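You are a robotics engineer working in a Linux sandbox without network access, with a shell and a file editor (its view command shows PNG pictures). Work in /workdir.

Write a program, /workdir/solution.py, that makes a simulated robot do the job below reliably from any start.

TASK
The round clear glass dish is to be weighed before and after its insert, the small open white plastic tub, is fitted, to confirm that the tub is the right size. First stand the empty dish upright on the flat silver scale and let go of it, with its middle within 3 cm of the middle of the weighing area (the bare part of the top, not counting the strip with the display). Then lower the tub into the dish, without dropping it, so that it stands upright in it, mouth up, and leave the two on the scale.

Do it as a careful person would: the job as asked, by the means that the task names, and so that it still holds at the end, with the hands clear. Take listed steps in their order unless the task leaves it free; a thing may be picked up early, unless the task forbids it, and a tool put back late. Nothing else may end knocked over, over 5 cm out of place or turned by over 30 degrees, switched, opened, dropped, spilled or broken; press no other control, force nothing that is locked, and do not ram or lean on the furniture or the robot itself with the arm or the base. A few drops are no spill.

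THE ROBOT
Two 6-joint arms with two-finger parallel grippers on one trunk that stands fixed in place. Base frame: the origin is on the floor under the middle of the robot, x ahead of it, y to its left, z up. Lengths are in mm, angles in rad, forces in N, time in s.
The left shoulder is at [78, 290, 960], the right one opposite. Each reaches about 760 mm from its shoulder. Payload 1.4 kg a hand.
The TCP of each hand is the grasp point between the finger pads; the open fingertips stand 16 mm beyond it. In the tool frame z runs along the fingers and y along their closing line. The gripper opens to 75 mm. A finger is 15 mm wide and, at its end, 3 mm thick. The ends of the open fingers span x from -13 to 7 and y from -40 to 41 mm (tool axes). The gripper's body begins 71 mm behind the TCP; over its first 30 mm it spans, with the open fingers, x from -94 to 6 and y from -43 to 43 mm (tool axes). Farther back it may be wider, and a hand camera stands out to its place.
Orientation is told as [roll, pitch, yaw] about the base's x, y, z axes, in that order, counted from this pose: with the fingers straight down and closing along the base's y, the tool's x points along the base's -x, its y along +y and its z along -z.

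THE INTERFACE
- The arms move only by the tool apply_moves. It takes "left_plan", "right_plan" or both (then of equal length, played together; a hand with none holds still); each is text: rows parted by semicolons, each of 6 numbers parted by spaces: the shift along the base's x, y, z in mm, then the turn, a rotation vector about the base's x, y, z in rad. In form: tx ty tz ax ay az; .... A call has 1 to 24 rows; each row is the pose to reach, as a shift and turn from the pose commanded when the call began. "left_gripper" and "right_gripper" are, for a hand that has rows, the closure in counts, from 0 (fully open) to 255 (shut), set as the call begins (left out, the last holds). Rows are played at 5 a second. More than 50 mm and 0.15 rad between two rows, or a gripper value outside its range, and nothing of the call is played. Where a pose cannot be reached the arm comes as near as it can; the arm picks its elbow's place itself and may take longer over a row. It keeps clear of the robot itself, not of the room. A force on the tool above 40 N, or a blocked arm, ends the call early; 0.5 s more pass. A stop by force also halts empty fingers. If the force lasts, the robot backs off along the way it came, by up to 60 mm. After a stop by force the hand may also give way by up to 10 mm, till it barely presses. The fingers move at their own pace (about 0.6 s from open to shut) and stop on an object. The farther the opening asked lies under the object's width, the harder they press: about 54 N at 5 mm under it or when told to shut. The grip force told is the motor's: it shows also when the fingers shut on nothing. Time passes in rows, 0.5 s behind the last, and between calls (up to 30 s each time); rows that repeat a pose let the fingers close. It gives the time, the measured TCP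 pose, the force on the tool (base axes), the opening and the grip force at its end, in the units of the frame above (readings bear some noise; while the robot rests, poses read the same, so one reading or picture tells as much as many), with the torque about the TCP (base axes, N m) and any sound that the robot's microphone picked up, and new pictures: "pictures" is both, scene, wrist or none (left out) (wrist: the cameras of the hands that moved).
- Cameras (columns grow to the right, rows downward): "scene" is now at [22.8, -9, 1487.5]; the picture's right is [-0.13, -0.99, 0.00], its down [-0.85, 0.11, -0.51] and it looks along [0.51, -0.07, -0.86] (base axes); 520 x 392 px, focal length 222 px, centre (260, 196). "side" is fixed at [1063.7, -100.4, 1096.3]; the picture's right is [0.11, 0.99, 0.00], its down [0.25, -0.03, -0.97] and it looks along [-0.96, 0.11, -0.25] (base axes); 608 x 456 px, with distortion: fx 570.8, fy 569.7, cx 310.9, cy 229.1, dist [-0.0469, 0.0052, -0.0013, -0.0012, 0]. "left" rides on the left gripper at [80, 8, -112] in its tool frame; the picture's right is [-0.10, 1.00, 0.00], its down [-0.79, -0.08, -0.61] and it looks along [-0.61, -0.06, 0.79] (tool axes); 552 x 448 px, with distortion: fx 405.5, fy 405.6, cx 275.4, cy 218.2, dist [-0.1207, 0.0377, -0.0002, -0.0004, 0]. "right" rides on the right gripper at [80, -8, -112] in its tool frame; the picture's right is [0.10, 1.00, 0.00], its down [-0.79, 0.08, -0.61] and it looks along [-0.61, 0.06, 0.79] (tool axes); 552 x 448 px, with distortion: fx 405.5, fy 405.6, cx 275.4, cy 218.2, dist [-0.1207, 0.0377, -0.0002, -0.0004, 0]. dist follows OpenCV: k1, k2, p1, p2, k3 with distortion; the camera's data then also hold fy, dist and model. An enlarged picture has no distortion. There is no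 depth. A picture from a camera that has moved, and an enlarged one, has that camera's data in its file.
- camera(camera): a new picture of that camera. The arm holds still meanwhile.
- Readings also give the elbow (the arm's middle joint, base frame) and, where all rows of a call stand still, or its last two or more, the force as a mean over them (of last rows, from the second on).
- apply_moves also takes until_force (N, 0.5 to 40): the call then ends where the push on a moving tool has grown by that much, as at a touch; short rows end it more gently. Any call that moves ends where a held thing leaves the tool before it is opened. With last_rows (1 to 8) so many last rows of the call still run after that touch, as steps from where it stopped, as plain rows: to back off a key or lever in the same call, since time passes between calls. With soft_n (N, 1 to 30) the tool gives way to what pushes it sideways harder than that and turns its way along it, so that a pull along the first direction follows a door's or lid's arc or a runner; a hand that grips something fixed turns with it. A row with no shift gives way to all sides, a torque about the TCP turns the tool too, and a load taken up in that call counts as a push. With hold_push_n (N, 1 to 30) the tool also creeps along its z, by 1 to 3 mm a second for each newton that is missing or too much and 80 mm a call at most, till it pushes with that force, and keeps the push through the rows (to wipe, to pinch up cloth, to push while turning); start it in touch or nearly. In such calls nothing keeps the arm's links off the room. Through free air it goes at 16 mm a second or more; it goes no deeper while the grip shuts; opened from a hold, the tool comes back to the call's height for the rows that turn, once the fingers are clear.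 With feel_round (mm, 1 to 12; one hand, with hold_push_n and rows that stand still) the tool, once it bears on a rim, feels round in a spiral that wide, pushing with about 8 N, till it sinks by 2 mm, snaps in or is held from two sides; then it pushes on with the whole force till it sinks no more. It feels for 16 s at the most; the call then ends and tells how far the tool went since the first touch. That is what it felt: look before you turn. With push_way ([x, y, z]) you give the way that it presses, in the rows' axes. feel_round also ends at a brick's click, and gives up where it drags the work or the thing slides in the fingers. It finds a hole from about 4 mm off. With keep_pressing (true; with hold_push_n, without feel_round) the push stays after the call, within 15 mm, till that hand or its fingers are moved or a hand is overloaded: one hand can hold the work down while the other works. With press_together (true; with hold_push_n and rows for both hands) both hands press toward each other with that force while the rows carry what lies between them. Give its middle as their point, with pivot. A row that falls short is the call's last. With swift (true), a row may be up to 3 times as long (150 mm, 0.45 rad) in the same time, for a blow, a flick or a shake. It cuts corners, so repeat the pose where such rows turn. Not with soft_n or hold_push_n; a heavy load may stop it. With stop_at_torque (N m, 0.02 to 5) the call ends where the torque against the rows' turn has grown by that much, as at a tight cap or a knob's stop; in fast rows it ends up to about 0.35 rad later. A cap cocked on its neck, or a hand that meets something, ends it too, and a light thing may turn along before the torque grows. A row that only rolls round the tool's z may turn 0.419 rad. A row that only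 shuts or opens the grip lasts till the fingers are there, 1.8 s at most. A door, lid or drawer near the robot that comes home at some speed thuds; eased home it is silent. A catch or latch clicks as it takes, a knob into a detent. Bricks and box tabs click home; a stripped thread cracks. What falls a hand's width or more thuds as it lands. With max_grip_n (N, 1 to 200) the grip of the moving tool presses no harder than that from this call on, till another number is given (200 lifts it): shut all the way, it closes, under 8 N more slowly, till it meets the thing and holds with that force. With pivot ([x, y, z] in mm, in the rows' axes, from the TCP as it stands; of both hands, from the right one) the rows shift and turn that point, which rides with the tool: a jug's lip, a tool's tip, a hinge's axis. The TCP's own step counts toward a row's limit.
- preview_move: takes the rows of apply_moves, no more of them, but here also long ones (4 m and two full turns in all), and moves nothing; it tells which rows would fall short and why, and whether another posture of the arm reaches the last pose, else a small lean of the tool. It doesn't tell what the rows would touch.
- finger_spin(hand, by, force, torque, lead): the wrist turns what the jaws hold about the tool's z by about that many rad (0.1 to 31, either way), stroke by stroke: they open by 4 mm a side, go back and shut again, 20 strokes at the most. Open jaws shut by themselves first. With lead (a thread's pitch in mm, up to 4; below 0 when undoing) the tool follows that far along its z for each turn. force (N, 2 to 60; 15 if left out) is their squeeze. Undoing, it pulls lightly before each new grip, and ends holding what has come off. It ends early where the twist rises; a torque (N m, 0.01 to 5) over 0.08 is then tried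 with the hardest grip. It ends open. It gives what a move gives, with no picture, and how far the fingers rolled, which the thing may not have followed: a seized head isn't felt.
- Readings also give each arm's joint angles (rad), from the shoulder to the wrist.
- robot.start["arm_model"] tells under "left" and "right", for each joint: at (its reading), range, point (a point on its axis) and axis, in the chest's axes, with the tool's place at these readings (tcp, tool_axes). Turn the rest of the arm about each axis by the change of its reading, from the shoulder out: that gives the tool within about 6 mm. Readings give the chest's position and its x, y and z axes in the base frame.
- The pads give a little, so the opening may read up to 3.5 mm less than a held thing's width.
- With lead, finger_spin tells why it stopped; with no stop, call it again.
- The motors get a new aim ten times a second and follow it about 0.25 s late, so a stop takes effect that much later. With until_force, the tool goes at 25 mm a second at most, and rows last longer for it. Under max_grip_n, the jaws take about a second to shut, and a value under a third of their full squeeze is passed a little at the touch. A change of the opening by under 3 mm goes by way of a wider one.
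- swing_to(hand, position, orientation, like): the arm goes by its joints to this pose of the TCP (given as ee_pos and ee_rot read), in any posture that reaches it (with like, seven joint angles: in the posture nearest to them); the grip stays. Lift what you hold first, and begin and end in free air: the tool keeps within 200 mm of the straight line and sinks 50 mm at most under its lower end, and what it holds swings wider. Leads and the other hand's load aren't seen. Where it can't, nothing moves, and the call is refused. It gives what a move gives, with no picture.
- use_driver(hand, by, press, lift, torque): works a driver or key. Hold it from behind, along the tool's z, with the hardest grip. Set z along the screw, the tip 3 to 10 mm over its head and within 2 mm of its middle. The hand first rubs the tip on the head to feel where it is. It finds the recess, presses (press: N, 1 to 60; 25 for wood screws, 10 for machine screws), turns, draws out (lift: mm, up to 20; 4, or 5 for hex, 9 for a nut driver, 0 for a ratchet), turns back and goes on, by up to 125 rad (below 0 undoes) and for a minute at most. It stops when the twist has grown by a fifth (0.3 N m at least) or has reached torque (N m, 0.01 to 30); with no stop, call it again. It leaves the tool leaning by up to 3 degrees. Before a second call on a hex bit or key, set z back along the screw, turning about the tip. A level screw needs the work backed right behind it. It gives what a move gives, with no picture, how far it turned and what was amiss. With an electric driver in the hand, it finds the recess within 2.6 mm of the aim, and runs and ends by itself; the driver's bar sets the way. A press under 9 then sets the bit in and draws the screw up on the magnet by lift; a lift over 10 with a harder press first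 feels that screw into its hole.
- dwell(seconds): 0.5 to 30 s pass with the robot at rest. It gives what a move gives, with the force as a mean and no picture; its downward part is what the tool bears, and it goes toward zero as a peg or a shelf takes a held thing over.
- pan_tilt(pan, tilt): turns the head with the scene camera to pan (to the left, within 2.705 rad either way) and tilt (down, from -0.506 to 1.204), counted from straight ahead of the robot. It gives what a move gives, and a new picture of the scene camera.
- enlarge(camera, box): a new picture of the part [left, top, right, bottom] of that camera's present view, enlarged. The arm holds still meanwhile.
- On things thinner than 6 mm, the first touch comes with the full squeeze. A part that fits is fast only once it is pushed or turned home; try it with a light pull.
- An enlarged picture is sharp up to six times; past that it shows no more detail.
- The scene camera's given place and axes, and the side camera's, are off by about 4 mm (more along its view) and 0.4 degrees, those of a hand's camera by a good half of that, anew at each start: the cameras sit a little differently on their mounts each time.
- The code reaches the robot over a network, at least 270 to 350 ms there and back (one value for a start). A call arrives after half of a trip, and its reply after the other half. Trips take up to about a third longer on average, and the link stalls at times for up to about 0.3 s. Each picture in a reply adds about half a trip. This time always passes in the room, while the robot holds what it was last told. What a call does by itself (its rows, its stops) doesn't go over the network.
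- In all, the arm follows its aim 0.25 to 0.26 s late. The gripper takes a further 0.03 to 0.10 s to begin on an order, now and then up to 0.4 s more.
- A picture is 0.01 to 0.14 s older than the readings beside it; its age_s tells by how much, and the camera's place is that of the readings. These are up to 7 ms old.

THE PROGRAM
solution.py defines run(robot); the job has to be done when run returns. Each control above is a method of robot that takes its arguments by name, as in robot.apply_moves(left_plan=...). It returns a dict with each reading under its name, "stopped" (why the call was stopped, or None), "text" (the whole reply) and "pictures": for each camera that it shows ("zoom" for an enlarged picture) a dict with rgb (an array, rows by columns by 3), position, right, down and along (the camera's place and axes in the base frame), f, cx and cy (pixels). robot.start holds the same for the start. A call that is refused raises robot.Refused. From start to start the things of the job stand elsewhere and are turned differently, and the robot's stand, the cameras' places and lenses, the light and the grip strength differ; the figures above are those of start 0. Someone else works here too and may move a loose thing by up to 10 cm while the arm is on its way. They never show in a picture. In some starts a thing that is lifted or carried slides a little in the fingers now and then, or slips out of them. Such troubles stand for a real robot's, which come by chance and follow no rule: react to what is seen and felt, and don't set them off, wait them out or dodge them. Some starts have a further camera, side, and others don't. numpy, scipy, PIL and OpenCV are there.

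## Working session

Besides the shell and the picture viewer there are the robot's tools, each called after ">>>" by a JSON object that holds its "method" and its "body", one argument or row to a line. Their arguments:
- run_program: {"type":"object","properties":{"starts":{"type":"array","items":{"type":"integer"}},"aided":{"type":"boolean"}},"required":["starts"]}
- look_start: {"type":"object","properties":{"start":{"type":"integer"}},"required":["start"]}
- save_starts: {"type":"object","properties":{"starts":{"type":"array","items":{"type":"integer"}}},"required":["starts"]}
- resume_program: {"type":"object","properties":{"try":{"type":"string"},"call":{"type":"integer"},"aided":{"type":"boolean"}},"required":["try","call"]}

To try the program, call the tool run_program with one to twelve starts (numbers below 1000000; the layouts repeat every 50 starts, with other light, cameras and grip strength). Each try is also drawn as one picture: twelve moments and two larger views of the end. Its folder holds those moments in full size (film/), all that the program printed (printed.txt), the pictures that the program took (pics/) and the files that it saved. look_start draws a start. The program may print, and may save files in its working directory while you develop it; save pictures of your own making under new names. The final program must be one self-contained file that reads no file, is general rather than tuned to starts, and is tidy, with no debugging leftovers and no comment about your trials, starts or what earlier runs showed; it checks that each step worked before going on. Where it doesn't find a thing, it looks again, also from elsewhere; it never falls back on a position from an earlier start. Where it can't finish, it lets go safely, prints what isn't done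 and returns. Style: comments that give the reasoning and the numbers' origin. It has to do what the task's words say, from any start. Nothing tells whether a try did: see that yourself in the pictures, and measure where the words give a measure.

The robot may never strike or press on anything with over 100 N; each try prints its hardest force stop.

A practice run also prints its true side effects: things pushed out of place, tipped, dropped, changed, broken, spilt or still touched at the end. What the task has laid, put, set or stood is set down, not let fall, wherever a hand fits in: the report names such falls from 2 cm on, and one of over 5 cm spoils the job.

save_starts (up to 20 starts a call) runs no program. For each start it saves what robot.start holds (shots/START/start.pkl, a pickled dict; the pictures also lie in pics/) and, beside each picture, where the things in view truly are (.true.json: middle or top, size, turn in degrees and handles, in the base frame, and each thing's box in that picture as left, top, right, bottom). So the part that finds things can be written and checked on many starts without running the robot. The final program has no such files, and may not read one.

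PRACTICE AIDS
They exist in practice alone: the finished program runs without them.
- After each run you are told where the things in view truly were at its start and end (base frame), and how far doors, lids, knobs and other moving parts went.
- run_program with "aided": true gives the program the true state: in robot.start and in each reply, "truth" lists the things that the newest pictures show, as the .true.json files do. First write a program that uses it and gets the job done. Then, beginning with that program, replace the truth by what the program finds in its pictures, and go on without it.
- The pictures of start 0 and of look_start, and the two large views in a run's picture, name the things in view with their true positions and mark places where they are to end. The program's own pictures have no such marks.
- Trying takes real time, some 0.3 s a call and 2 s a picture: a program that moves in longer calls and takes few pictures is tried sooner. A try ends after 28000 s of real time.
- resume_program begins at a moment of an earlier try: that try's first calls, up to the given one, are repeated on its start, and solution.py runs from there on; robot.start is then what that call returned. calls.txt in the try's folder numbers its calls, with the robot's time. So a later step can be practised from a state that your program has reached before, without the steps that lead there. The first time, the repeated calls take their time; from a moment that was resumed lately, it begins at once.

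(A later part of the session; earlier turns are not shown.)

View /workdir/v/a.png

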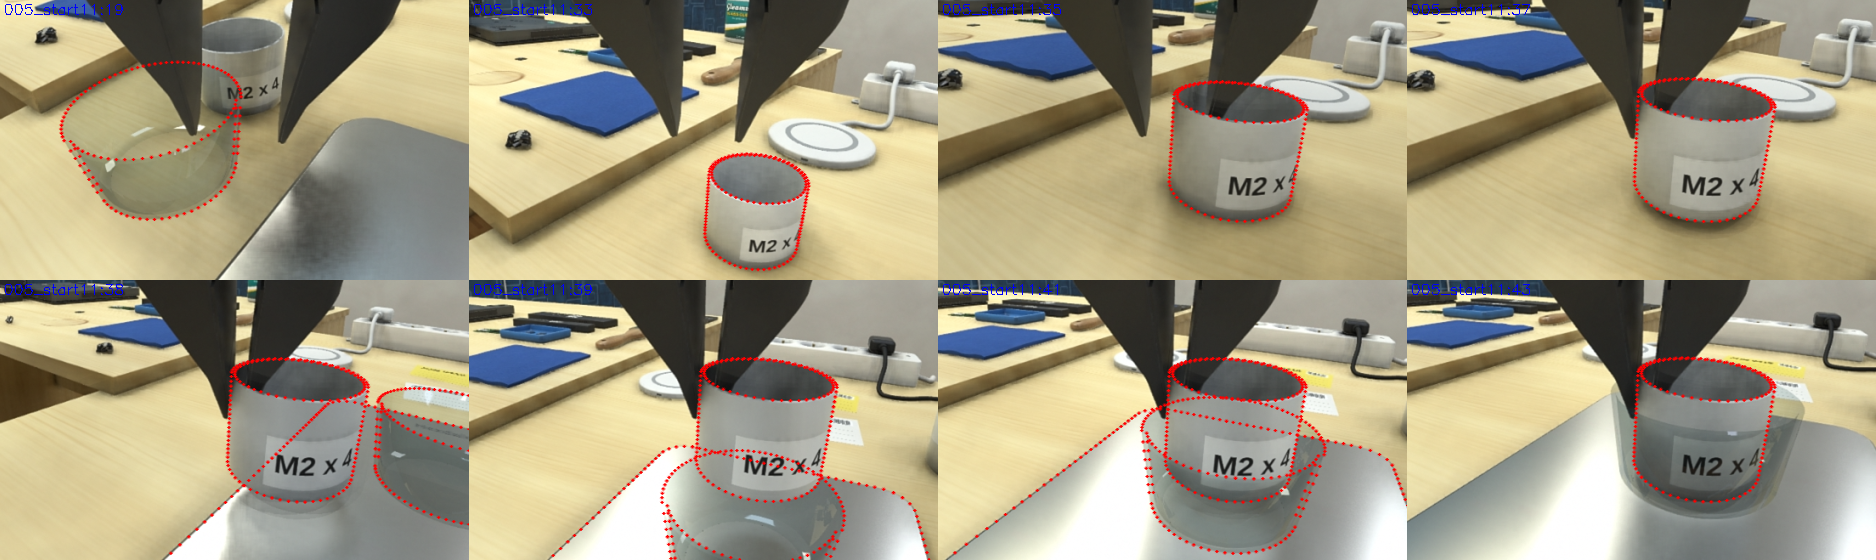

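```bash
cd /workdir && wc -l main.py wrap.py && sed -n 1,420p main.py
```

```text
  805 main.py
   70 wrap.py
  875 total
import copy
from collections import namedtuple

import cv2
import numpy as np
from scipy.spatial.transform import Rotation

UP = np.array([0.0, 0.0, 1.0])
FINGERS_DOWN = np.diag([-1.0, 1.0, -1.0])    # tool axes at roll = pitch = yaw = 0


def turn(vector):
    return Rotation.from_rotvec(vector).as_matrix()


def turn_vector(matrix):
    return Rotation.from_matrix(matrix).as_rotvec()


def length(vector):
    return float(np.linalg.norm(vector))


def levelling(axis):
    """The smallest turn that makes `axis` point up."""
    about = np.cross(axis, UP)
    return turn(about / max(length(about), 1e-9) * np.arctan2(length(about), axis[2]))


class Pose:
    """A place p and axes R; a * b is b, given in a's frame, in the outer frame."""

    def __init__(self, p, R=None):
        self.p = np.array(p, float)
        self.R = np.eye(3) if R is None else np.array(R, float)

    def __mul__(self, other):
        return Pose(self.at(other.p), self.R @ other.R)

    def at(self, points):
        return np.asarray(points, float) @ self.R.T + self.p

    def inverse(self):
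        return Pose(-self.p @ self.R, self.R.T)

    def shifted(self, shift):
        return Pose(self.p + shift, self.R)

    def lean(self):
        return float(np.degrees(np.arccos(np.clip(self.R[2, 2], -1, 1))))


# ---------------------------------------------------------------- shapes
# An outline is an array with one row for each edge point: its place (3), the
# edge's direction (3), the way out of the thing (3) and the kind of edge (1).

ANY, LIGHTER_OUTSIDE, YELLOWER_OUTSIDE = 0, 1, 2


def arc(radius, height, start, end, kind=ANY, middle=(0, 0), spacing=3.0):
    count = max(3, int(radius * (end - start) / spacing))
    angle = start + (end - start) * (np.arange(count) + 0.5) / count
    c, s, zero = np.cos(angle), np.sin(angle), np.zeros(count)
    return np.column_stack([middle[0] + radius * c, middle[1] + radius * s, zero + height,
                            -s, c, zero, c, s, zero, zero + kind])


def line(start, end, outward, kind=ANY, spacing=3.0):
    start, span = np.array(start, float), np.subtract(end, start)
    count = max(2, int(length(span) / spacing))
    points = start + np.outer((np.arange(count) + 0.5) / count, span)
    return np.hstack([points, np.tile(np.r_[span / length(span), outward, kind], (count, 1))])


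class Vessel:
    """A round open vessel. Its origin is the middle of its foot, z its axis."""

    def __init__(self, name, foot, rim, height, wall, clear):
        self.name, self.foot, self.rim, self.height = name, foot, rim, height
        self.wall, self.clear = wall, clear
        self.middle = UP * height / 2

    def outline(self, eye):
        facing = np.arctan2(eye[1], eye[0])
        taper = (self.rim - self.foot) / self.height
        # Half the angle over which the outer wall faces the eye.
        half = np.arccos(np.clip((self.foot + taper * eye[2]) / max(length(eye[:2]), 1), -1, 1))
        near, far = (facing - half, facing + half), (facing + half, facing + 2 * np.pi - half)
        mouth = self.rim - self.wall
        if self.clear:    # the glass has a rounded foot, and both faces of its wall show
            parts = [arc(self.rim, self.height - 0.4, *far), arc(mouth, self.height, *near)]
            foot_height, faces = 2.8, (0, self.wall)
        else:
            parts = [arc(self.rim, self.height, *far), arc(mouth, self.height, 0, 2 * np.pi, LIGHTER_OUTSIDE)]
            if eye[2] < self.height:
                parts = [arc(self.rim, self.height, *near)]
            foot_height, faces = 0.3, (0,)
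        if eye[2] < 0:
            parts.append(arc(self.foot, 0, *far))
        if half > 0.2:
            parts.append(arc(self.foot, foot_height, *near))
            for angle in near:
                out = np.array([np.cos(angle), np.sin(angle), 0])
                low, high = (out * (self.foot + taper * z) + UP * z for z in (2 * foot_height, self.height - foot_height))
                parts += [line(low - out * inset, high - out * inset, out, spacing=2 * len(faces)) for inset in faces]
        return np.vstack(parts)

    def hull(self):
        return np.vstack([arc(self.foot, 0, 0, 2 * np.pi), arc(self.rim, self.height, 0, 2 * np.pi)])[:, :3]


class Scale:
    """Origin: the middle of the top; x points from the display to the far end."""
    name, height, middle = "scale", 18.0, np.zeros(3)
    half_length, half_width, corner = 110.0, 85.0, 20.0
    pan = np.array([18.0, 0.0, 0.0])          # middle of the bare part of the top
    display = np.array([-86.0, 0.0, 0.0])     # 60 x 24 mm
    button = (-86.0, -55.0)                   # 18 mm across, 3 mm high

    def outline(self, eye):
        a, b, r = self.half_length, self.half_width, self.corner
        z = -2.0                              # the rounded edge is widest a little under the top
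        parts = [arc(9, 2, 0, 2 * np.pi, LIGHTER_OUTSIDE, self.button)]
        for s in (-1, 1):
            parts += [line((s * a, r - b, z), (s * a, b - r, z), (s, 0, 0), YELLOWER_OUTSIDE, 5),
                      line((r - a, s * b, z), (a - r, s * b, z), (0, s, 0), YELLOWER_OUTSIDE, 5),
                      line(self.display + (s * 12, -29, 0), self.display + (s * 12, 29, 0), (s, 0, 0)),
                      line(self.display + (-11, s * 30, 0), self.display + (11, s * 30, 0), (0, s, 0))]
        for k, (sx, sy) in enumerate([(1, 1), (-1, 1), (-1, -1), (1, -1)]):
            parts.append(arc(r, z, k * np.pi / 2, (k + 1) * np.pi / 2, YELLOWER_OUTSIDE,
                             (sx * (a - r), sy * (b - r)), 6))
        return np.vstack(parts)


class Fingers:
    """The fingers' ends in the tool frame, measured in the hand cameras' pictures."""
    middle = np.zeros(3)

    def __init__(self, opening):
        self.gap = opening / 2

    def outline(self, eye):
        g, parts = self.gap, []
        for s in (-1, 1):
            out, inward = (0, s, 0), (0, -s, 0)
            parts += [line((5.4, s * (g + 3.4), 13), (5.4, s * (g + 7.5), -10), out, spacing=1.5),
                      line((5.4, s * (g + 0.5), 15), (5.4, s * (g + 2.5), 15), UP, spacing=0.4),
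                      line((4, s * g, 15), (-5, s * g, 15), inward, spacing=1.5),
                      line((-7, s * g, 14), (-17.5, s * g, 1.5), inward, spacing=2)]
        return np.vstack(parts)

    def hulls(self):
        """Convex pieces that cover the fingers and the gripper's body."""
        g, pieces = self.gap, []
        levels = [(15, -7, 3), (-12, -29, 8), (-71, -80, 34)]    # z, back edge's x, thickness
        for s in (-1, 1):
            for pair in zip(levels, levels[1:]):
                pieces.append([(x, s * y, z) for z, back, thick in pair
                               for x in (6, back) for y in (g, g + thick)])
        pieces.append([(x, y, z) for x in (6, -94) for y in (-70, 0, 70) for z in (-68, -100)])
        return [np.array(piece, float) for piece in pieces]


DISH = Vessel("dish", foot=33.5, rim=38.1, height=38.0, wall=1.8, clear=True)
TUB = Vessel("tub", foot=27.0, rim=27.0, height=40.0, wall=1.3, clear=False)
SCALE = Scale()


# ---------------------------------------------------------------- seeing

Sighting = namedtuple("Sighting", "pose support seen")


def sample(image, uv):
    """Bilinear values of an image at pixel places of shape (a, b, 2)."""
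    uv = uv.astype(np.float32)
    return cv2.remap(image, uv[..., 0], uv[..., 1], cv2.INTER_LINEAR, borderMode=cv2.BORDER_CONSTANT)


class View:
    """A picture, where its camera was, and the fitting of shapes to its edges."""
    FAINT = 0.012    # colour change per pixel that counts as half an edge; wood grain stays below it

    def __init__(self, picture, camera=None):
        self.camera = camera or Pose(picture["position"], np.column_stack(
            [picture["right"], picture["down"], picture["along"]]))
        self.focal = np.array([picture["f"], picture.get("fy", picture["f"])])
        self.centre = np.array([picture["cx"], picture["cy"]]) - 0.5
        self.dist = picture.get("dist", np.zeros(5))
        self.rgb = picture["rgb"]
        # Logarithms make contrasts independent of exposure and colour cast.
        r, g, b = cv2.split(np.log(self.rgb.astype(np.float32) + 25))
        self.colour = cv2.merge([(r + g + b) / 3, (r + g) / 2 - b, 2 * (r - g)])    # light, yellow, red
        self.slopes = self.gradients(self.colour, 1.0)
        self.open = np.zeros(self.rgb.shape[:2], np.uint8)    # 1 where nothing is known to be in the way
        self.open[3:-3, 3:-3] = 1

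    @staticmethod
    def gradients(colour, blur):
        smooth = cv2.GaussianBlur(colour, (0, 0), blur)
        return [cv2.Scharr(smooth, cv2.CV_32F, *way, scale=1 / 32) for way in ((1, 0), (0, 1))]

    def project(self, points):
        local = (np.asarray(points, float) - self.camera.p) @ self.camera.R
        xy = np.clip(local[..., :2] / np.maximum(local[..., 2:], 5.0), -3, 3)
        r2 = np.minimum((xy ** 2).sum(-1, keepdims=True), 1.5)    # the lens model holds only so far out
        return xy * (1 + self.dist[0] * r2 + self.dist[1] * r2 ** 2) * self.focal + self.centre

    def ray(self, uv):
        """Directions through pixels of an undistorted picture."""
        xy = (np.asarray(uv, float) - self.centre) / self.focal
        return np.concatenate([xy, np.ones_like(xy[..., :1])], -1) @ self.camera.R.T

    def pixels_per_mm(self, point):
        return self.focal[0] / length(point - self.camera.p)

    def region(self, points):
        mask = np.zeros_like(self.open)
        cv2.fillConvexPoly(mask, cv2.convexHull(self.project(points).round().astype(np.int32)), 1)
        return mask

    def without(self, hulls, margin=4):
        """The same view, blind to what these convex bodies cover."""
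        view = copy.copy(self)
        covered = np.any([self.region(hull) for hull in hulls], 0).astype(np.uint8)
        view.open = self.open & (1 - cv2.dilate(covered, np.ones((2 * margin + 1,) * 2, np.uint8)))
        return view

    def edges(self, shape, pose):
        """A shape's edge points in space, in the picture, their outward normals there, their kinds."""
        outline = shape.outline(pose.inverse().at(self.camera.p))
        points = pose.at(outline[:, :3])
        uv = self.project(points)
        along = self.project(points + 0.2 * outline[:, 3:6] @ pose.R.T) - uv
        out = self.project(points + 0.2 * outline[:, 6:9] @ pose.R.T) - uv
        normals = along[:, ::-1] * (1, -1) / np.maximum(np.linalg.norm(along, axis=1), 1e-9)[:, None]
        normals *= np.where((normals * out).sum(1) < 0, -1, 1)[:, None]
        return points, uv, normals, outline[:, 9]

    def search(self, shape, axes, places, keep=4):
        """The few places, 12 mm apart or more, where most of the outline lies on edges of its direction."""
        zoom = min(1.0, 1.0 / self.pixels_per_mm(places.mean(0)))    # about a pixel to the millimetre
        gx, gy = self.gradients(cv2.resize(self.colour, None, fx=zoom, fy=zoom, interpolation=cv2.INTER_AREA), 0.7)
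        hidden = cv2.resize(self.open, gx.shape[1::-1], interpolation=cv2.INTER_NEAREST) == 0
        hidden[[0, -1]] = hidden[:, [0, -1]] = True
        bins = 12
        strength = [np.linalg.norm(gx * np.cos(a) + gy * np.sin(a), axis=2).astype(np.float32)
                    for a in np.arange(bins) * np.pi / bins]
        maps = []
        for k in range(bins):
            edge = np.maximum(strength[k] - 1.5 * strength[k - bins // 2], 0)
            edge = cv2.GaussianBlur(cv2.dilate(edge ** 2 / (edge ** 2 + self.FAINT ** 2), None), (0, 0), 0.8)
            maps.append(np.where(hidden, 0.3, edge))    # what can't be seen speaks neither for nor against
        maps = np.array(maps)
        scores = np.zeros(len(places))
        # The outline hardly changes within 30 mm, so places in one cell share it.
        cells = np.unique((places // 30).astype(int), axis=0, return_inverse=True)[1].ravel()
        for cell in range(cells.max() + 1):
            members = np.flatnonzero(cells == cell)
            middle = places[members].mean(0)
            points, _, normals, _ = (part[::2] for part in self.edges(shape, Pose(middle, axes)))
            way = np.round(np.arctan2(normals[:, 1], normals[:, 0]) * bins / np.pi).astype(int) % bins
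            uv = ((self.project(points + (places[members] - middle)[:, None]) + 0.5) * zoom).astype(int)
            scores[members] = maps[way, uv[..., 1].clip(0, maps.shape[1] - 1),
                                   uv[..., 0].clip(0, maps.shape[2] - 1)].mean(1)
        best = []
        while len(best) < keep and scores.max() > 0:
            best.append(places[scores.argmax()])
            scores[np.linalg.norm(places - best[-1], axis=1) < 12] = 0
        return [Pose(place, axes) for place in best]

    def profiles(self, uv, normals, kinds, offsets):
        """Edge strength at offsets along each normal, averaged over a few pixels along the edge."""
        spots = uv[:, None] + offsets[None, :, None] * normals[:, None]
        along = normals[:, None, ::-1] * (1, -1)
        gx, gy = (np.mean([sample(slope, spots + k * along) for k in (-2, 0, 2)], 0) for slope in self.slopes)
        nx, ny = normals[:, 0, None, None], normals[:, 1, None, None]
        across, sideways = gx * nx + gy * ny, gx * ny - gy * nx
        strength = np.select([kinds[:, None] == LIGHTER_OUTSIDE, kinds[:, None] == YELLOWER_OUTSIDE],
                             [across[..., 0] - abs(sideways[..., 0]), across[..., 1] - abs(sideways[..., 1])],
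                             np.linalg.norm(across, axis=2) - np.linalg.norm(sideways, axis=2))
        return np.maximum(strength, 0) * sample(self.open, spots)

    def fit(self, shape, pose, shift_sd, turn_sd, reach=3.0):
        """Draws the outline onto the edges within about `reach` mm.

        shift_sd (mm) and turn_sd (degrees) tell, by base axis, how far off `pose` may be.
        Gives the pose, the share of the visible outline that lies on edges, and the visible share.
        """
        pivot = pose.at(shape.middle)
        freedom = np.r_[np.broadcast_to(shift_sd, 3), np.radians(np.broadcast_to(turn_sd, 3))] + 1e-6
        change, fitted = np.zeros(6), pose
        for window in np.geomspace(max(reach * self.pixels_per_mm(pivot), 2), 1.0, 10):
            points, uv, normals, kinds = self.edges(shape, fitted)
            offsets = np.linspace(-2.5, 2.5, 31) * max(window, 1.5)
            strength = self.profiles(uv, normals, kinds, offsets)
            # Each point goes for the strongest crest near it, placed by a parabola.
            left, mid, right = strength[:, :-2], strength[:, 1:-1], strength[:, 2:]
            near = np.exp(-0.5 * (offsets[1:-1] / window) ** 2)
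            crest = ((mid >= left) & (mid > right)) * mid
            pick = np.arange(len(uv)), (crest / (crest + 6 * self.FAINT) * near).argmax(1)
            bend = np.minimum(left[pick] - 2 * mid[pick] + right[pick], -1e-9)
            miss = offsets[1:-1][pick[1]] + np.clip((left[pick] - right[pick]) / (2 * bend), -1, 1) * (offsets[1] - offsets[0])
            weight = crest[pick] ** 2 / (crest[pick] ** 2 + self.FAINT ** 2) / (1 + (miss / window) ** 2) ** 2
            arms = points - fitted.at(shape.middle)
            moves = [np.tile(axis, (len(uv), 1)) for axis in np.eye(3)] + [np.cross(axis, arms) for axis in np.eye(3)]
            slope = np.column_stack([((self.project(points + 1e-3 * move) - uv) * normals).sum(1) * 1e3 for move in moves])
            weighted = slope.T * weight
            change += np.linalg.solve(weighted @ slope + np.diag(freedom ** -2.0), weighted @ miss - change / freedom ** 2)
            axes = turn(change[3:]) @ pose.R
            fitted = Pose(pivot + change[:3] - axes @ shape.middle, axes)
        _, uv, normals, kinds = self.edges(shape, fitted)
        seen = sample(self.open, uv[None])[0] > 0
        strength = self.profiles(uv, normals, kinds, np.linspace(-1, 1, 5)).max(1)[seen]
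        support = (strength ** 2 / (strength ** 2 + (self.FAINT / 2) ** 2)).sum() / max(seen.sum(), 1)
        return Sighting(fitted, support, seen.mean())

    def locate(self, shape, guess, span, turn_sd, keep=3):
        """The best sighting within `span` mm (by base axis) of a guess."""
        step = max(2.0, float(np.max(span)) / 15)
        found = self.search(shape, guess.R, grid(guess.p, span, step), keep)
        sightings = [self.fit(shape, pose, np.maximum(span, 2), turn_sd, 1.2 * step) for pose in found]
        return max(sightings, key=merit)

    def looks_like(self, shape, pose):
        """Glass shows the colour of what is around it; the white tub stands out from wood."""
        inside = self.region(pose.at(shape.hull()))
        width = 2 * int(8 * self.pixels_per_mm(pose.p)) + 1
        around = cv2.dilate(inside, np.ones((width, width), np.uint8)) - inside
        if not (inside & self.open).any() or not (around & self.open).any():
            return False
        inner, outer = (np.median(self.colour[(mask & self.open) > 0], 0) for mask in (inside, around))
        self.last_colours = inner, outer
        if shape.clear:
            return -0.6 < inner[0] - outer[0] < 0.2 and abs(inner[1] - outer[1]) < 0.17
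        return inner[1] - outer[1] < 0.1


def grid(middle, span, step):
    axes = [np.arange(-(s // step), s // step + 1) * step for s in np.broadcast_to(span, 3)]
    return np.stack(np.meshgrid(*axes), -1).reshape(-1, 3) + middle


def merit(sighting):
    return (sighting.support - 0.3) * sighting.seen


def tiltable(degrees):
    """Freedom to lean but not to spin, which a round thing wouldn't show."""
    return degrees, degrees, 0


def scale_guesses(view):
    """Poses of the large oblongs that are less yellow than the wood around them."""
    # Seen from straight above on a plane 700 mm under the camera, 2 mm to the pixel;
    # an oblong's size there tells how far down it really is.
    eye, size = view.camera.p, 500
    ahead = view.ray(np.array(view.open.shape[::-1]) / 2)
    corner = eye - ahead * 700 / ahead[2] - (size, size, 0)
    x, y = np.meshgrid(np.arange(size), np.arange(size))
    uv = view.project(corner + 2.0 * np.stack([x, y, 0 * x], -1))
    yellow, inside = sample(cv2.GaussianBlur(view.colour[..., 1], (0, 0), 1), uv), sample(view.open, uv) > 0
    for below in (0.15, 0.25, 0.08):
        mask = (inside & (yellow < np.median(yellow[inside]) - below)).astype(np.uint8)
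        cv2.drawContours(mask, cv2.findContours(mask, cv2.RETR_EXTERNAL, cv2.CHAIN_APPROX_SIMPLE)[0], -1, 1, -1)
        mask = cv2.morphologyEx(mask, cv2.MORPH_OPEN, cv2.getStructuringElement(cv2.MORPH_ELLIPSE, (55, 55)))
        for contour in cv2.findContours(mask, cv2.RETR_EXTERNAL, cv2.CHAIN_APPROX_SIMPLE)[0]:
            middle, (w, h), angle = cv2.minAreaRect(contour)
            if 1.1 < max(w, h) / max(min(w, h), 1) < 1.5:
                place = eye + (corner + 2 * np.r_[middle, 0] - eye) * (SCALE.half_length + SCALE.half_width) / (w + h)
                for flip in (0, 180):
                    yield Pose(place, turn(UP * np.radians(angle + 90 * (h > w) + flip)))


class Retry(Exception):
    """A step didn't work; the job goes on from a fresh look at the table."""


class Head:
    """Finds the three things with the scene camera while the arms are parked."""

    def __init__(self, robot):
        self.robot = robot
        self.whole = None

    def aim(self, pan, tilt):
        self.whole = View(self.robot.pan_tilt(pan=pan, tilt=tilt)["pictures"]["scene"])

    def enlarge(self, uv, half_height):
        size = np.array(self.whole.open.shape[::-1])
        half = size * np.clip(half_height / size[1], 1 / 12, 1 / 2)    # sharp up to six times
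        uv = np.clip(uv, half, size - half)
        box = [int(round(value)) for value in (*(uv - half), *(uv + half))]
        return View(self.robot.enlarge(camera="scene", box=box)["pictures"]["zoom"])

    def close_up(self, point, radius):
        return self.enlarge(self.whole.project(point), radius * self.whole.pixels_per_mm(point))

    def find_scale(self):
        for pan, tilt in ((0, 1.0), (0.4, 1.0), (-0.4, 1.0), (0, 0.8), (0, 1.2)):
            self.aim(pan, tilt)
            view = self.enlarge(self.whole.centre, 0.36 * self.whole.focal[0])
            for guess in scale_guesses(view):
                sighting = view.fit(SCALE, guess, 20, (0.4, 0.4, 5), 6)
                if sighting.support > 0.7 and sighting.seen > 0.8:
                    near = self.close_up(sighting.pose.p, 140)
                    # Only the display and the button tell its two ends apart.
                    best = max((near.fit(SCALE, sighting.pose * Pose(np.zeros(3), turn(UP * flip)), 20, (0.4, 0.4, 5))
                                for flip in (0, np.pi)), key=merit)
                    if best.support > 0.85:
                        return Pose(best.pose.p, levelling(best.pose.R[:, 2]) @ best.pose.R)
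        raise Retry("the scale isn't to be seen")

    def find_vessel(self, shape, view, places):
        """The best of the likely places in `view`, each checked in a close-up; None if none holds."""
        rough = sorted((view.fit(shape, pose, (5, 5, 2), tiltable(0.5))
                        for pose in view.search(shape, np.eye(3), places, 6)), key=merit, reverse=True)
        for candidate in [s for s in rough if s.support > 0.5 and view.looks_like(shape, s.pose)][:2]:
            near = self.close_up(candidate.pose.p, 100)
            sighting = near.fit(shape, candidate.pose, (5, 5, 0.5), tiltable(0.2), 2)
```

```bash
cd /workdir && sed -n 420,1100p main.py
```

```text
            sighting = near.fit(shape, candidate.pose, (5, 5, 0.5), tiltable(0.2), 2)
            if sighting.support > shape.least_support:
                return Pose(sighting.pose.p)
        return None


# ---------------------------------------------------------------- moving

class Chain:
    """An arm's kinematics, from the model in robot.start."""

    def __init__(self, model, chest):
        used = [k for k, axis in enumerate(model["axis"]) if any(axis)]
        self.used = used
        self.rest = np.array(model["at"])[used]
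        self.limits = np.array(model["range"])[used]
        self.points = chest.at(np.array(model["point"])[used])
        self.axes = np.array(model["axis"])[used] @ chest.R.T
        self.tool = chest * Pose(model["tcp"], Rotation.from_matrix(np.transpose(model["tool_axes"])).as_matrix())

    def forward(self, angles):
        """The tool's pose and its Jacobian (shift over turn)."""
        link, points, axes = Pose(np.zeros(3)), [], []
        for point, axis, R in zip(self.points, self.axes, turn(self.axes * (angles - self.rest)[:, None])):
            points.append(link.at(point))
            axes.append(link.R @ axis)
            link = link * Pose(point - R @ point, R)
        tool = link * self.tool
        return tool, np.vstack([np.cross(axes, tool.p - points).T, np.transpose(axes)])

    def solve(self, pose):
        """Joint angles for a pose, or None where it is out of reach."""
        angles = self.rest.copy()
        scale = np.repeat([1 / 300, 1], 3)    # a radian counts as much as 300 mm
        for _ in range(40):
            tool, jacobian = self.forward(angles)
            miss = np.r_[pose.p - tool.p, turn_vector(pose.R @ tool.R.T)] * scale
            if length(miss) < 2e-4:
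                return angles
            J = jacobian * scale[:, None]
            step = J.T @ np.linalg.solve(J @ J.T + 1e-3 * np.eye(6), miss)
            angles = np.clip(angles + step / max(1, length(step) / 0.4), *self.limits.T)
        return None


def difference(a, b):
    """Shift and turn that lead from pose b to pose a."""
    return np.r_[a.p - b.p, turn_vector(a.R @ b.R.T)]


def displaced(pose, change):
    return Pose(pose.p + change[:3], turn(change[3:]) @ pose.R)


def hand_axes(heading, tilt, roll=0.0):
    """Fingers down, leaning out by `tilt` toward `heading`, with the closing line rolled by `roll`."""
    return Rotation.from_euler("yxz", [-tilt, roll, heading]).as_matrix() @ FINGERS_DOWN


class Hand:
    """One arm. Its poses are the readings put right by what its camera has seen."""
    FRICTION = np.array([3, 12, 10, 8, 3, 4]) / 1000    # rad that each joint trails its command by

    def __init__(self, robot, side):
        self.robot, self.side = robot, side
        start = robot.start
        self.chain = Chain(start["arm_model"][side], Pose(start["chest position"], np.transpose(start["chest axes"])))
        self.shoulder = self.chain.points[0]
        self.take_readings(start)
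        self.command, self.bias = self.reading, np.zeros(6)
        self.offset, self.twist = np.zeros(3), np.eye(3)
        # The camera sits some millimetres off its told place; the fingertips in its picture show how.
        self.told_mount = self.reading.inverse() * View(start["pictures"][side]).camera
        self.mount = self.told_mount
        self.load = None    # (shape, its pose in the tool frame)

    @property
    def pose(self):
        return Pose(self.reading.p + self.offset, self.reading.R @ self.twist)

    def as_read(self, pose):
        return Pose(pose.p - self.offset, pose.R @ self.twist.T)

    def heading(self, point):
        return np.arctan2(point[1] - self.shoulder[1], point[0] - self.shoulder[0])

    def reaches(self, pose):
        """Whether the pose is in reach with 20 mm to spare, since a stretched arm can't be steered."""
        heading = self.heading(pose.p)
        spare = 20 * np.array([np.cos(heading), np.sin(heading), 0])
        return all(self.chain.solve(self.as_read(pose).shifted(k * spare)) is not None for k in (1, 0))

    def take_readings(self, reply):
        axes = Rotation.from_euler("xyz", reply[self.side + "_ee_rot"]).as_matrix() @ FINGERS_DOWN
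        self.reading = Pose(reply[self.side + "_ee_pos"], axes)
        self.angles = np.array(reply[self.side + "_joint angles"])[self.chain.used]
        self.opening = reply[self.side + "_grip_width"]

    def play(self, poses, opening=None, **options):
        """Sends command poses as rows, split to keep within the limits of a row and of a call."""
        steps, last = [], self.command
        for pose in poses:
            change = difference(pose, last)
            count = int(max(length(change[:3]) / 45, length(change[3:]) / 0.13)) + 1
            steps += [displaced(last, change * (k + 1) / count) for k in range(count)]
            last = pose
        if opening is not None:
            options[self.side + "_gripper"] = int(round(255 * (1 - opening / FULL_OPENING)))
        for first in range(0, len(steps), 24):
            part = steps[first:first + 24]
            plan = "; ".join(" ".join(f"{value:.4f}" for value in difference(pose, self.command)) for pose in part)
            reply = self.robot.apply_moves(**{self.side + "_plan": plan}, **options)
            self.take_readings(reply)
            self.command = part[-1]
            if reply["stopped"]:
                self.command, self.bias = self.reading, np.zeros(6)
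                raise Retry(f"the {self.side} arm stopped: {reply['stopped']}")

    def move(self, target, speed=200.0, within=None, opening=None):
        """Goes straight to `target` at `speed` mm/s; with `within`, corrects till it is that near."""
        goal = self.as_read(target)
        for _ in range(4 if within else 1):
            change = difference(goal, self.reading)
            end = self.chain.solve(goal)
            jacobian = self.chain.forward(self.angles if end is None else end)[1]
            ways = np.linalg.lstsq(jacobian, change, rcond=None)[0]
            # Lead each joint by its friction, and drop the lead at the end so that the arm doesn't creep on.
            lead = jacobian @ (self.FRICTION * np.tanh(ways / 0.003))
            count = int(max(length(change[:3]) * ROW_TIME ** -1 / speed, length(change[3:]) / 0.11)) + 1
            path = [displaced(self.reading, change * min(1, (k + 1) / count)) for k in range(count + 3)]
            self.play([displaced(pose, lead + self.bias) for pose in path] + [displaced(goal, self.bias)], opening)
            miss = difference(goal, self.reading)
            if not within or length(miss[:3]) < within:
                break
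            self.bias = np.clip(self.bias + 0.5 * miss, -self.MOST_BIAS, self.MOST_BIAS)
        return length(miss[:3])

    MOST_BIAS = np.repeat([10, 0.02], 3)

    def grip(self, opening, squeeze=None):
        self.play([self.command] * 6, opening, **({"max_grip_n": squeeze} if squeeze else {}))

    def look(self):
        picture = self.robot.camera(camera=self.side)["pictures"][self.side]
        view = View(picture)
        self.reading = view.camera * self.told_mount.inverse()
        view.camera = self.pose * self.mount
        return view

    def unhidden(self, view, load=False):
        """The view without the gripper, and without its load if asked."""
        hulls = Fingers(self.opening).hulls()
        if load and self.load:
            hulls.append(self.load[1].at(self.load[0].hull()))
        return view.without([self.pose.at(hull) for hull in hulls])

    def learn_mount(self, view):
        view.camera = self.told_mount
        sighting = view.locate(Fingers(self.opening), Pose(np.zeros(3)), 10, 0)
        if sighting.support > 0.8:
            self.mount = sighting.pose.inverse() * self.told_mount
        view.camera = self.pose * self.mount

    def correct(self, view, true_pose):
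        self.offset, self.twist = true_pose.p - self.reading.p, self.reading.R.T @ true_pose.R
        view.camera = self.pose * self.mount

    def park(self):
        """Up and out beside the shoulder, where the arm hides nothing from the head."""
        rest = Pose(self.shoulder + (200, 30 * np.sign(self.shoulder[1]), 80), FINGERS_DOWN)
        if length(rest.p - self.pose.p) > 30:
            if self.pose.p[2] < rest.p[2] - 90:
                back = self.shoulder - self.pose.p
                self.move(self.pose.shifted(UP * 45), speed=60)
                self.move(self.pose.shifted(UP * 70 + back * 40 / length(back)))
            self.move(rest, opening=FULL_OPENING)


FULL_OPENING = 75.0
ROW_TIME = 0.2
DISH.least_support, TUB.least_support = 0.6, 0.8
DISH_FLOOR = 4.0
CLEARANCE = 12.0


# ---------------------------------------------------------------- the job

class Grasp(namedtuple("Grasp", "hand shape tilt side")):
    """A pinch on a vessel's wall, on its left (side 1) or its right (side -1).

    The dish is as wide as the open hand, and two fingers round the tub would wedge in the dish.
    """
    depth = 17.0      # of the fingertips under the rim

    def at(self, place):
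        """The tool's pose for the vessel standing at `place`."""
        shape, heading = self.shape, self.hand.heading(place)
        taper = (shape.rim - shape.foot) / shape.height
        axes = hand_axes(heading, self.tilt, -self.side * taper)
        aside = self.side * (shape.rim - shape.wall / 2 - taper * self.depth)
        tip = place + turn(UP * heading) @ (-4, aside, shape.height - self.depth)
        return Pose(tip - axes @ (5, 0, 15), axes)    # that corner of the leaning finger is its lowest

    @property
    def opening(self):
        return 0.9 * self.shape.rim


class Job:
    def __init__(self, robot):
        self.head = Head(robot)
        self.hands = [Hand(robot, "right"), Hand(robot, "left")]
        self.scale = self.dish = self.tub = None

    @property
    def pan(self):
        return self.scale.at(SCALE.pan)

    def off_scale(self, points):
        """How far points lie outside the scale, seen from above."""
        local = abs(self.scale.inverse().at(points)[..., :2]) - (SCALE.half_length, SCALE.half_width)
        return np.linalg.norm(np.maximum(local, 0), axis=-1)

    def grounded(self, points):
        """The points put down on the scale or the table, whichever is under them."""
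        points = np.array(points, float)
        points[..., 2] = self.scale.p[2] - SCALE.height * (self.off_scale(points) > 0)
        return points

    def survey(self):
        for hand in self.hands:
            hand.park()
        self.dish = self.tub = None
        self.scale = self.head.find_scale()
        for aside in (0, 250, -250):
            middle = self.scale.p + (50, aside, 0)
            view = self.head.close_up(middle, 260)
            places = self.grounded(grid(middle, (280, 340, 0), 2.5))
            self.tub = self.tub or self.head.find_vessel(TUB, view, places)
            self.dish = self.dish or self.head.find_vessel(DISH, view, places)
            if self.dish and self.tub:
                return
        raise Retry("the dish or the tub isn't to be seen")

    def sight_scale(self, hand):
        """Looks at the scale from above to learn how the hand and its camera truly stand."""
        heading = hand.heading(self.scale.p)
        stand = self.scale.p + turn(UP * heading) @ (-140, 0, 170)
        hand.move(Pose(stand, hand_axes(heading, np.radians(10))), opening=FULL_OPENING)
        view = hand.look()
        hand.learn_mount(view)
        sighting = hand.unhidden(view).locate(SCALE, self.scale, (60, 60, 40), 5)
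        sighting = hand.unhidden(view).fit(SCALE, sighting.pose, 20, 5, 4)
        if sighting.support < 0.85 or sighting.seen < 0.5:
            raise Retry("the hand doesn't see the scale")
        hand.correct(view, self.scale * sighting.pose.inverse() * hand.pose)

    def resight_scale(self, hand, view):
        """Follows the hand's error as it changes with posture, by the part of the scale in view."""
        sighting = hand.unhidden(view, load=True).fit(SCALE, self.scale, 5, 0.7, 5)
        if sighting.support > 0.8 and sighting.seen > 0.25:
            hand.correct(view, self.scale * sighting.pose.inverse() * hand.pose)

    def choose(self, shape, start, ends, tilts):
        """The most upright grasp that reaches from `start` to one of `ends`, and that end."""
        other = self.tub if shape is DISH else self.dish
        for tilt in np.radians(tilts):
            for end in ends:
                for side in (-1, 1) if shape is DISH else (1, -1):
                    for hand in self.hands:
                        grasp = Grasp(hand, shape, tilt, side)
                        if all(hand.reaches(grasp.at(place)) for place in (start, end, end + UP * 50)):
                            return grasp, end
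        return None, None

    def pick(self, grasp, thing):
        hand, shape = grasp.hand, grasp.shape
        self.sight_scale(hand)
        # Come in along the camera's line of sight and look again at each stage: the thing may be moved.
        for height, span in ((90, 30), (50, 12), (28, 8), (0, 6)):
            back = turn(UP * hand.heading(thing.p)) @ (-0.6 * height, 0, height)
            miss = hand.move(grasp.at(thing.p).shifted(back), speed=200 if height > 60 else 50,
                             within=None if height > 40 else 2, opening=grasp.opening)
            view = hand.look()
            sighting = hand.unhidden(view).locate(shape, thing, span, tiltable(1))
            if sighting.support < shape.least_support or sighting.seen < 0.6:
                raise Retry(f"the {shape.name} isn't where it was")
            thing = Pose(sighting.pose.at(shape.middle) - shape.middle)
        if length(grasp.at(thing.p).p - hand.pose.p) > 7:
            raise Retry(f"the fingers didn't get round the {shape.name}")
        hand.load = shape, hand.pose.inverse() * thing
        hand.grip(0, 30)
        self.check_load(hand)
        hand.move(hand.pose.shifted(UP * CLEARANCE), speed=40)
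        self.check_load(hand)

    def check_load(self, hand):
        """Sees how the held thing sits in the fingers now."""
        shape, held = hand.load
        view = hand.look()
        sighting = hand.unhidden(view).locate(shape, hand.pose * held, 10, tiltable(6))
        if sighting.support < shape.least_support:
            raise Retry(f"the {shape.name} isn't in the hand")
        hand.load = shape, hand.pose.inverse() * sighting.pose
        return view

    def bring(self, hand, place, **options):
        """Moves the held thing upright, with the middle of its foot at `place`."""
        held = hand.load[1]
        axes = levelling((hand.pose * held).R[:, 2]) @ hand.pose.R
        axes = turn(UP * (hand.heading(place) - np.arctan2(-axes[0, 1], axes[1, 1]))) @ axes
        return hand.move(Pose(place - axes @ held.p, axes), **options)

    def carry(self, hand, place):
        """Takes the held thing to just above `place`, clear of whatever lies on the way."""
        shape, held = hand.load
        start = hand.pose.at(held.p)
        way = np.linspace(start, place, 40)
        other, other_shape = (self.tub, TUB) if shape is DISH else (self.dish, DISH)
        level = place[2]
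        if self.off_scale(way).min() < shape.rim + 10:
            level = max(level, self.scale.p[2])
        if np.linalg.norm((way - other.p)[:, :2], axis=1).min() < DISH.rim + TUB.rim + 8:
            level = max(level, other.p[2] + other_shape.height)
        level += CLEARANCE
        if start[2] < level - 4:
            self.bring(hand, np.r_[start[:2], level], speed=60, within=4)
        self.bring(hand, np.r_[place[:2], level], speed=100, within=4)
        return self.check_load(hand)

    def set_down(self, hand, place):
        shape = hand.load[0]
        self.bring(hand, place + UP * 3, speed=30, within=2)
        self.check_load(hand)
        self.bring(hand, place - UP * 3, speed=15)
        self.check_load(hand)
        hand.grip(20 if shape is DISH else hand.opening + 5)
        hand.load = None
        hand.move(hand.pose.shifted(UP * 25), speed=30)

    def place_dish(self):
        grasp, _ = self.choose(DISH, self.dish.p, [self.pan], (15, 20, 25, 30, 35))
        self.pick(grasp, self.dish)
        self.resight_scale(grasp.hand, self.carry(grasp.hand, self.pan))
        self.set_down(grasp.hand, self.pan)

    def insert_tub(self):
        grasp, _ = self.choose(TUB, self.tub.p, [self.dish.p], (15, 20, 25, 30, 35, 40, 45))
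        hand = grasp.hand
        self.pick(grasp, self.tub)
        beside = self.dish.p + turn(UP * hand.heading(self.dish.p)) @ (-20, 75, 0)
        view = self.carry(hand, beside)
        for height in (DISH.height + CLEARANCE, DISH.height + 5, 22, None):
            self.resight_scale(hand, view)
            sighting = hand.unhidden(view, load=True).locate(DISH, self.dish, (8, 8, 2), tiltable(0.5))
            self.dish = Pose(sighting.pose.p)
            if height == DISH.height + CLEARANCE:
                view = self.carry(hand, self.dish.p)
            elif height:
                self.bring(hand, self.dish.p + UP * height, speed=30, within=1.5)
                view = self.check_load(hand)
        self.set_down(hand, self.dish.p + UP * DISH_FLOOR)

    def work(self):
        for _ in range(6):
            try:
                self.survey()
                if length((self.dish.p - self.pan)[:2]) > 22:
                    self.place_dish()
                elif length((self.tub.p - self.dish.p)[:2]) > 10:
                    self.insert_tub()
                    self.survey()
                    return
                else:
                    return
            except Retry as trouble:
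                print(trouble)
                if "to be seen" in str(trouble): return
                for hand in self.hands:
                    if hand.load:
                        hand.grip(20)
                        hand.load = None


def run(robot):
    Job(robot).work()
```

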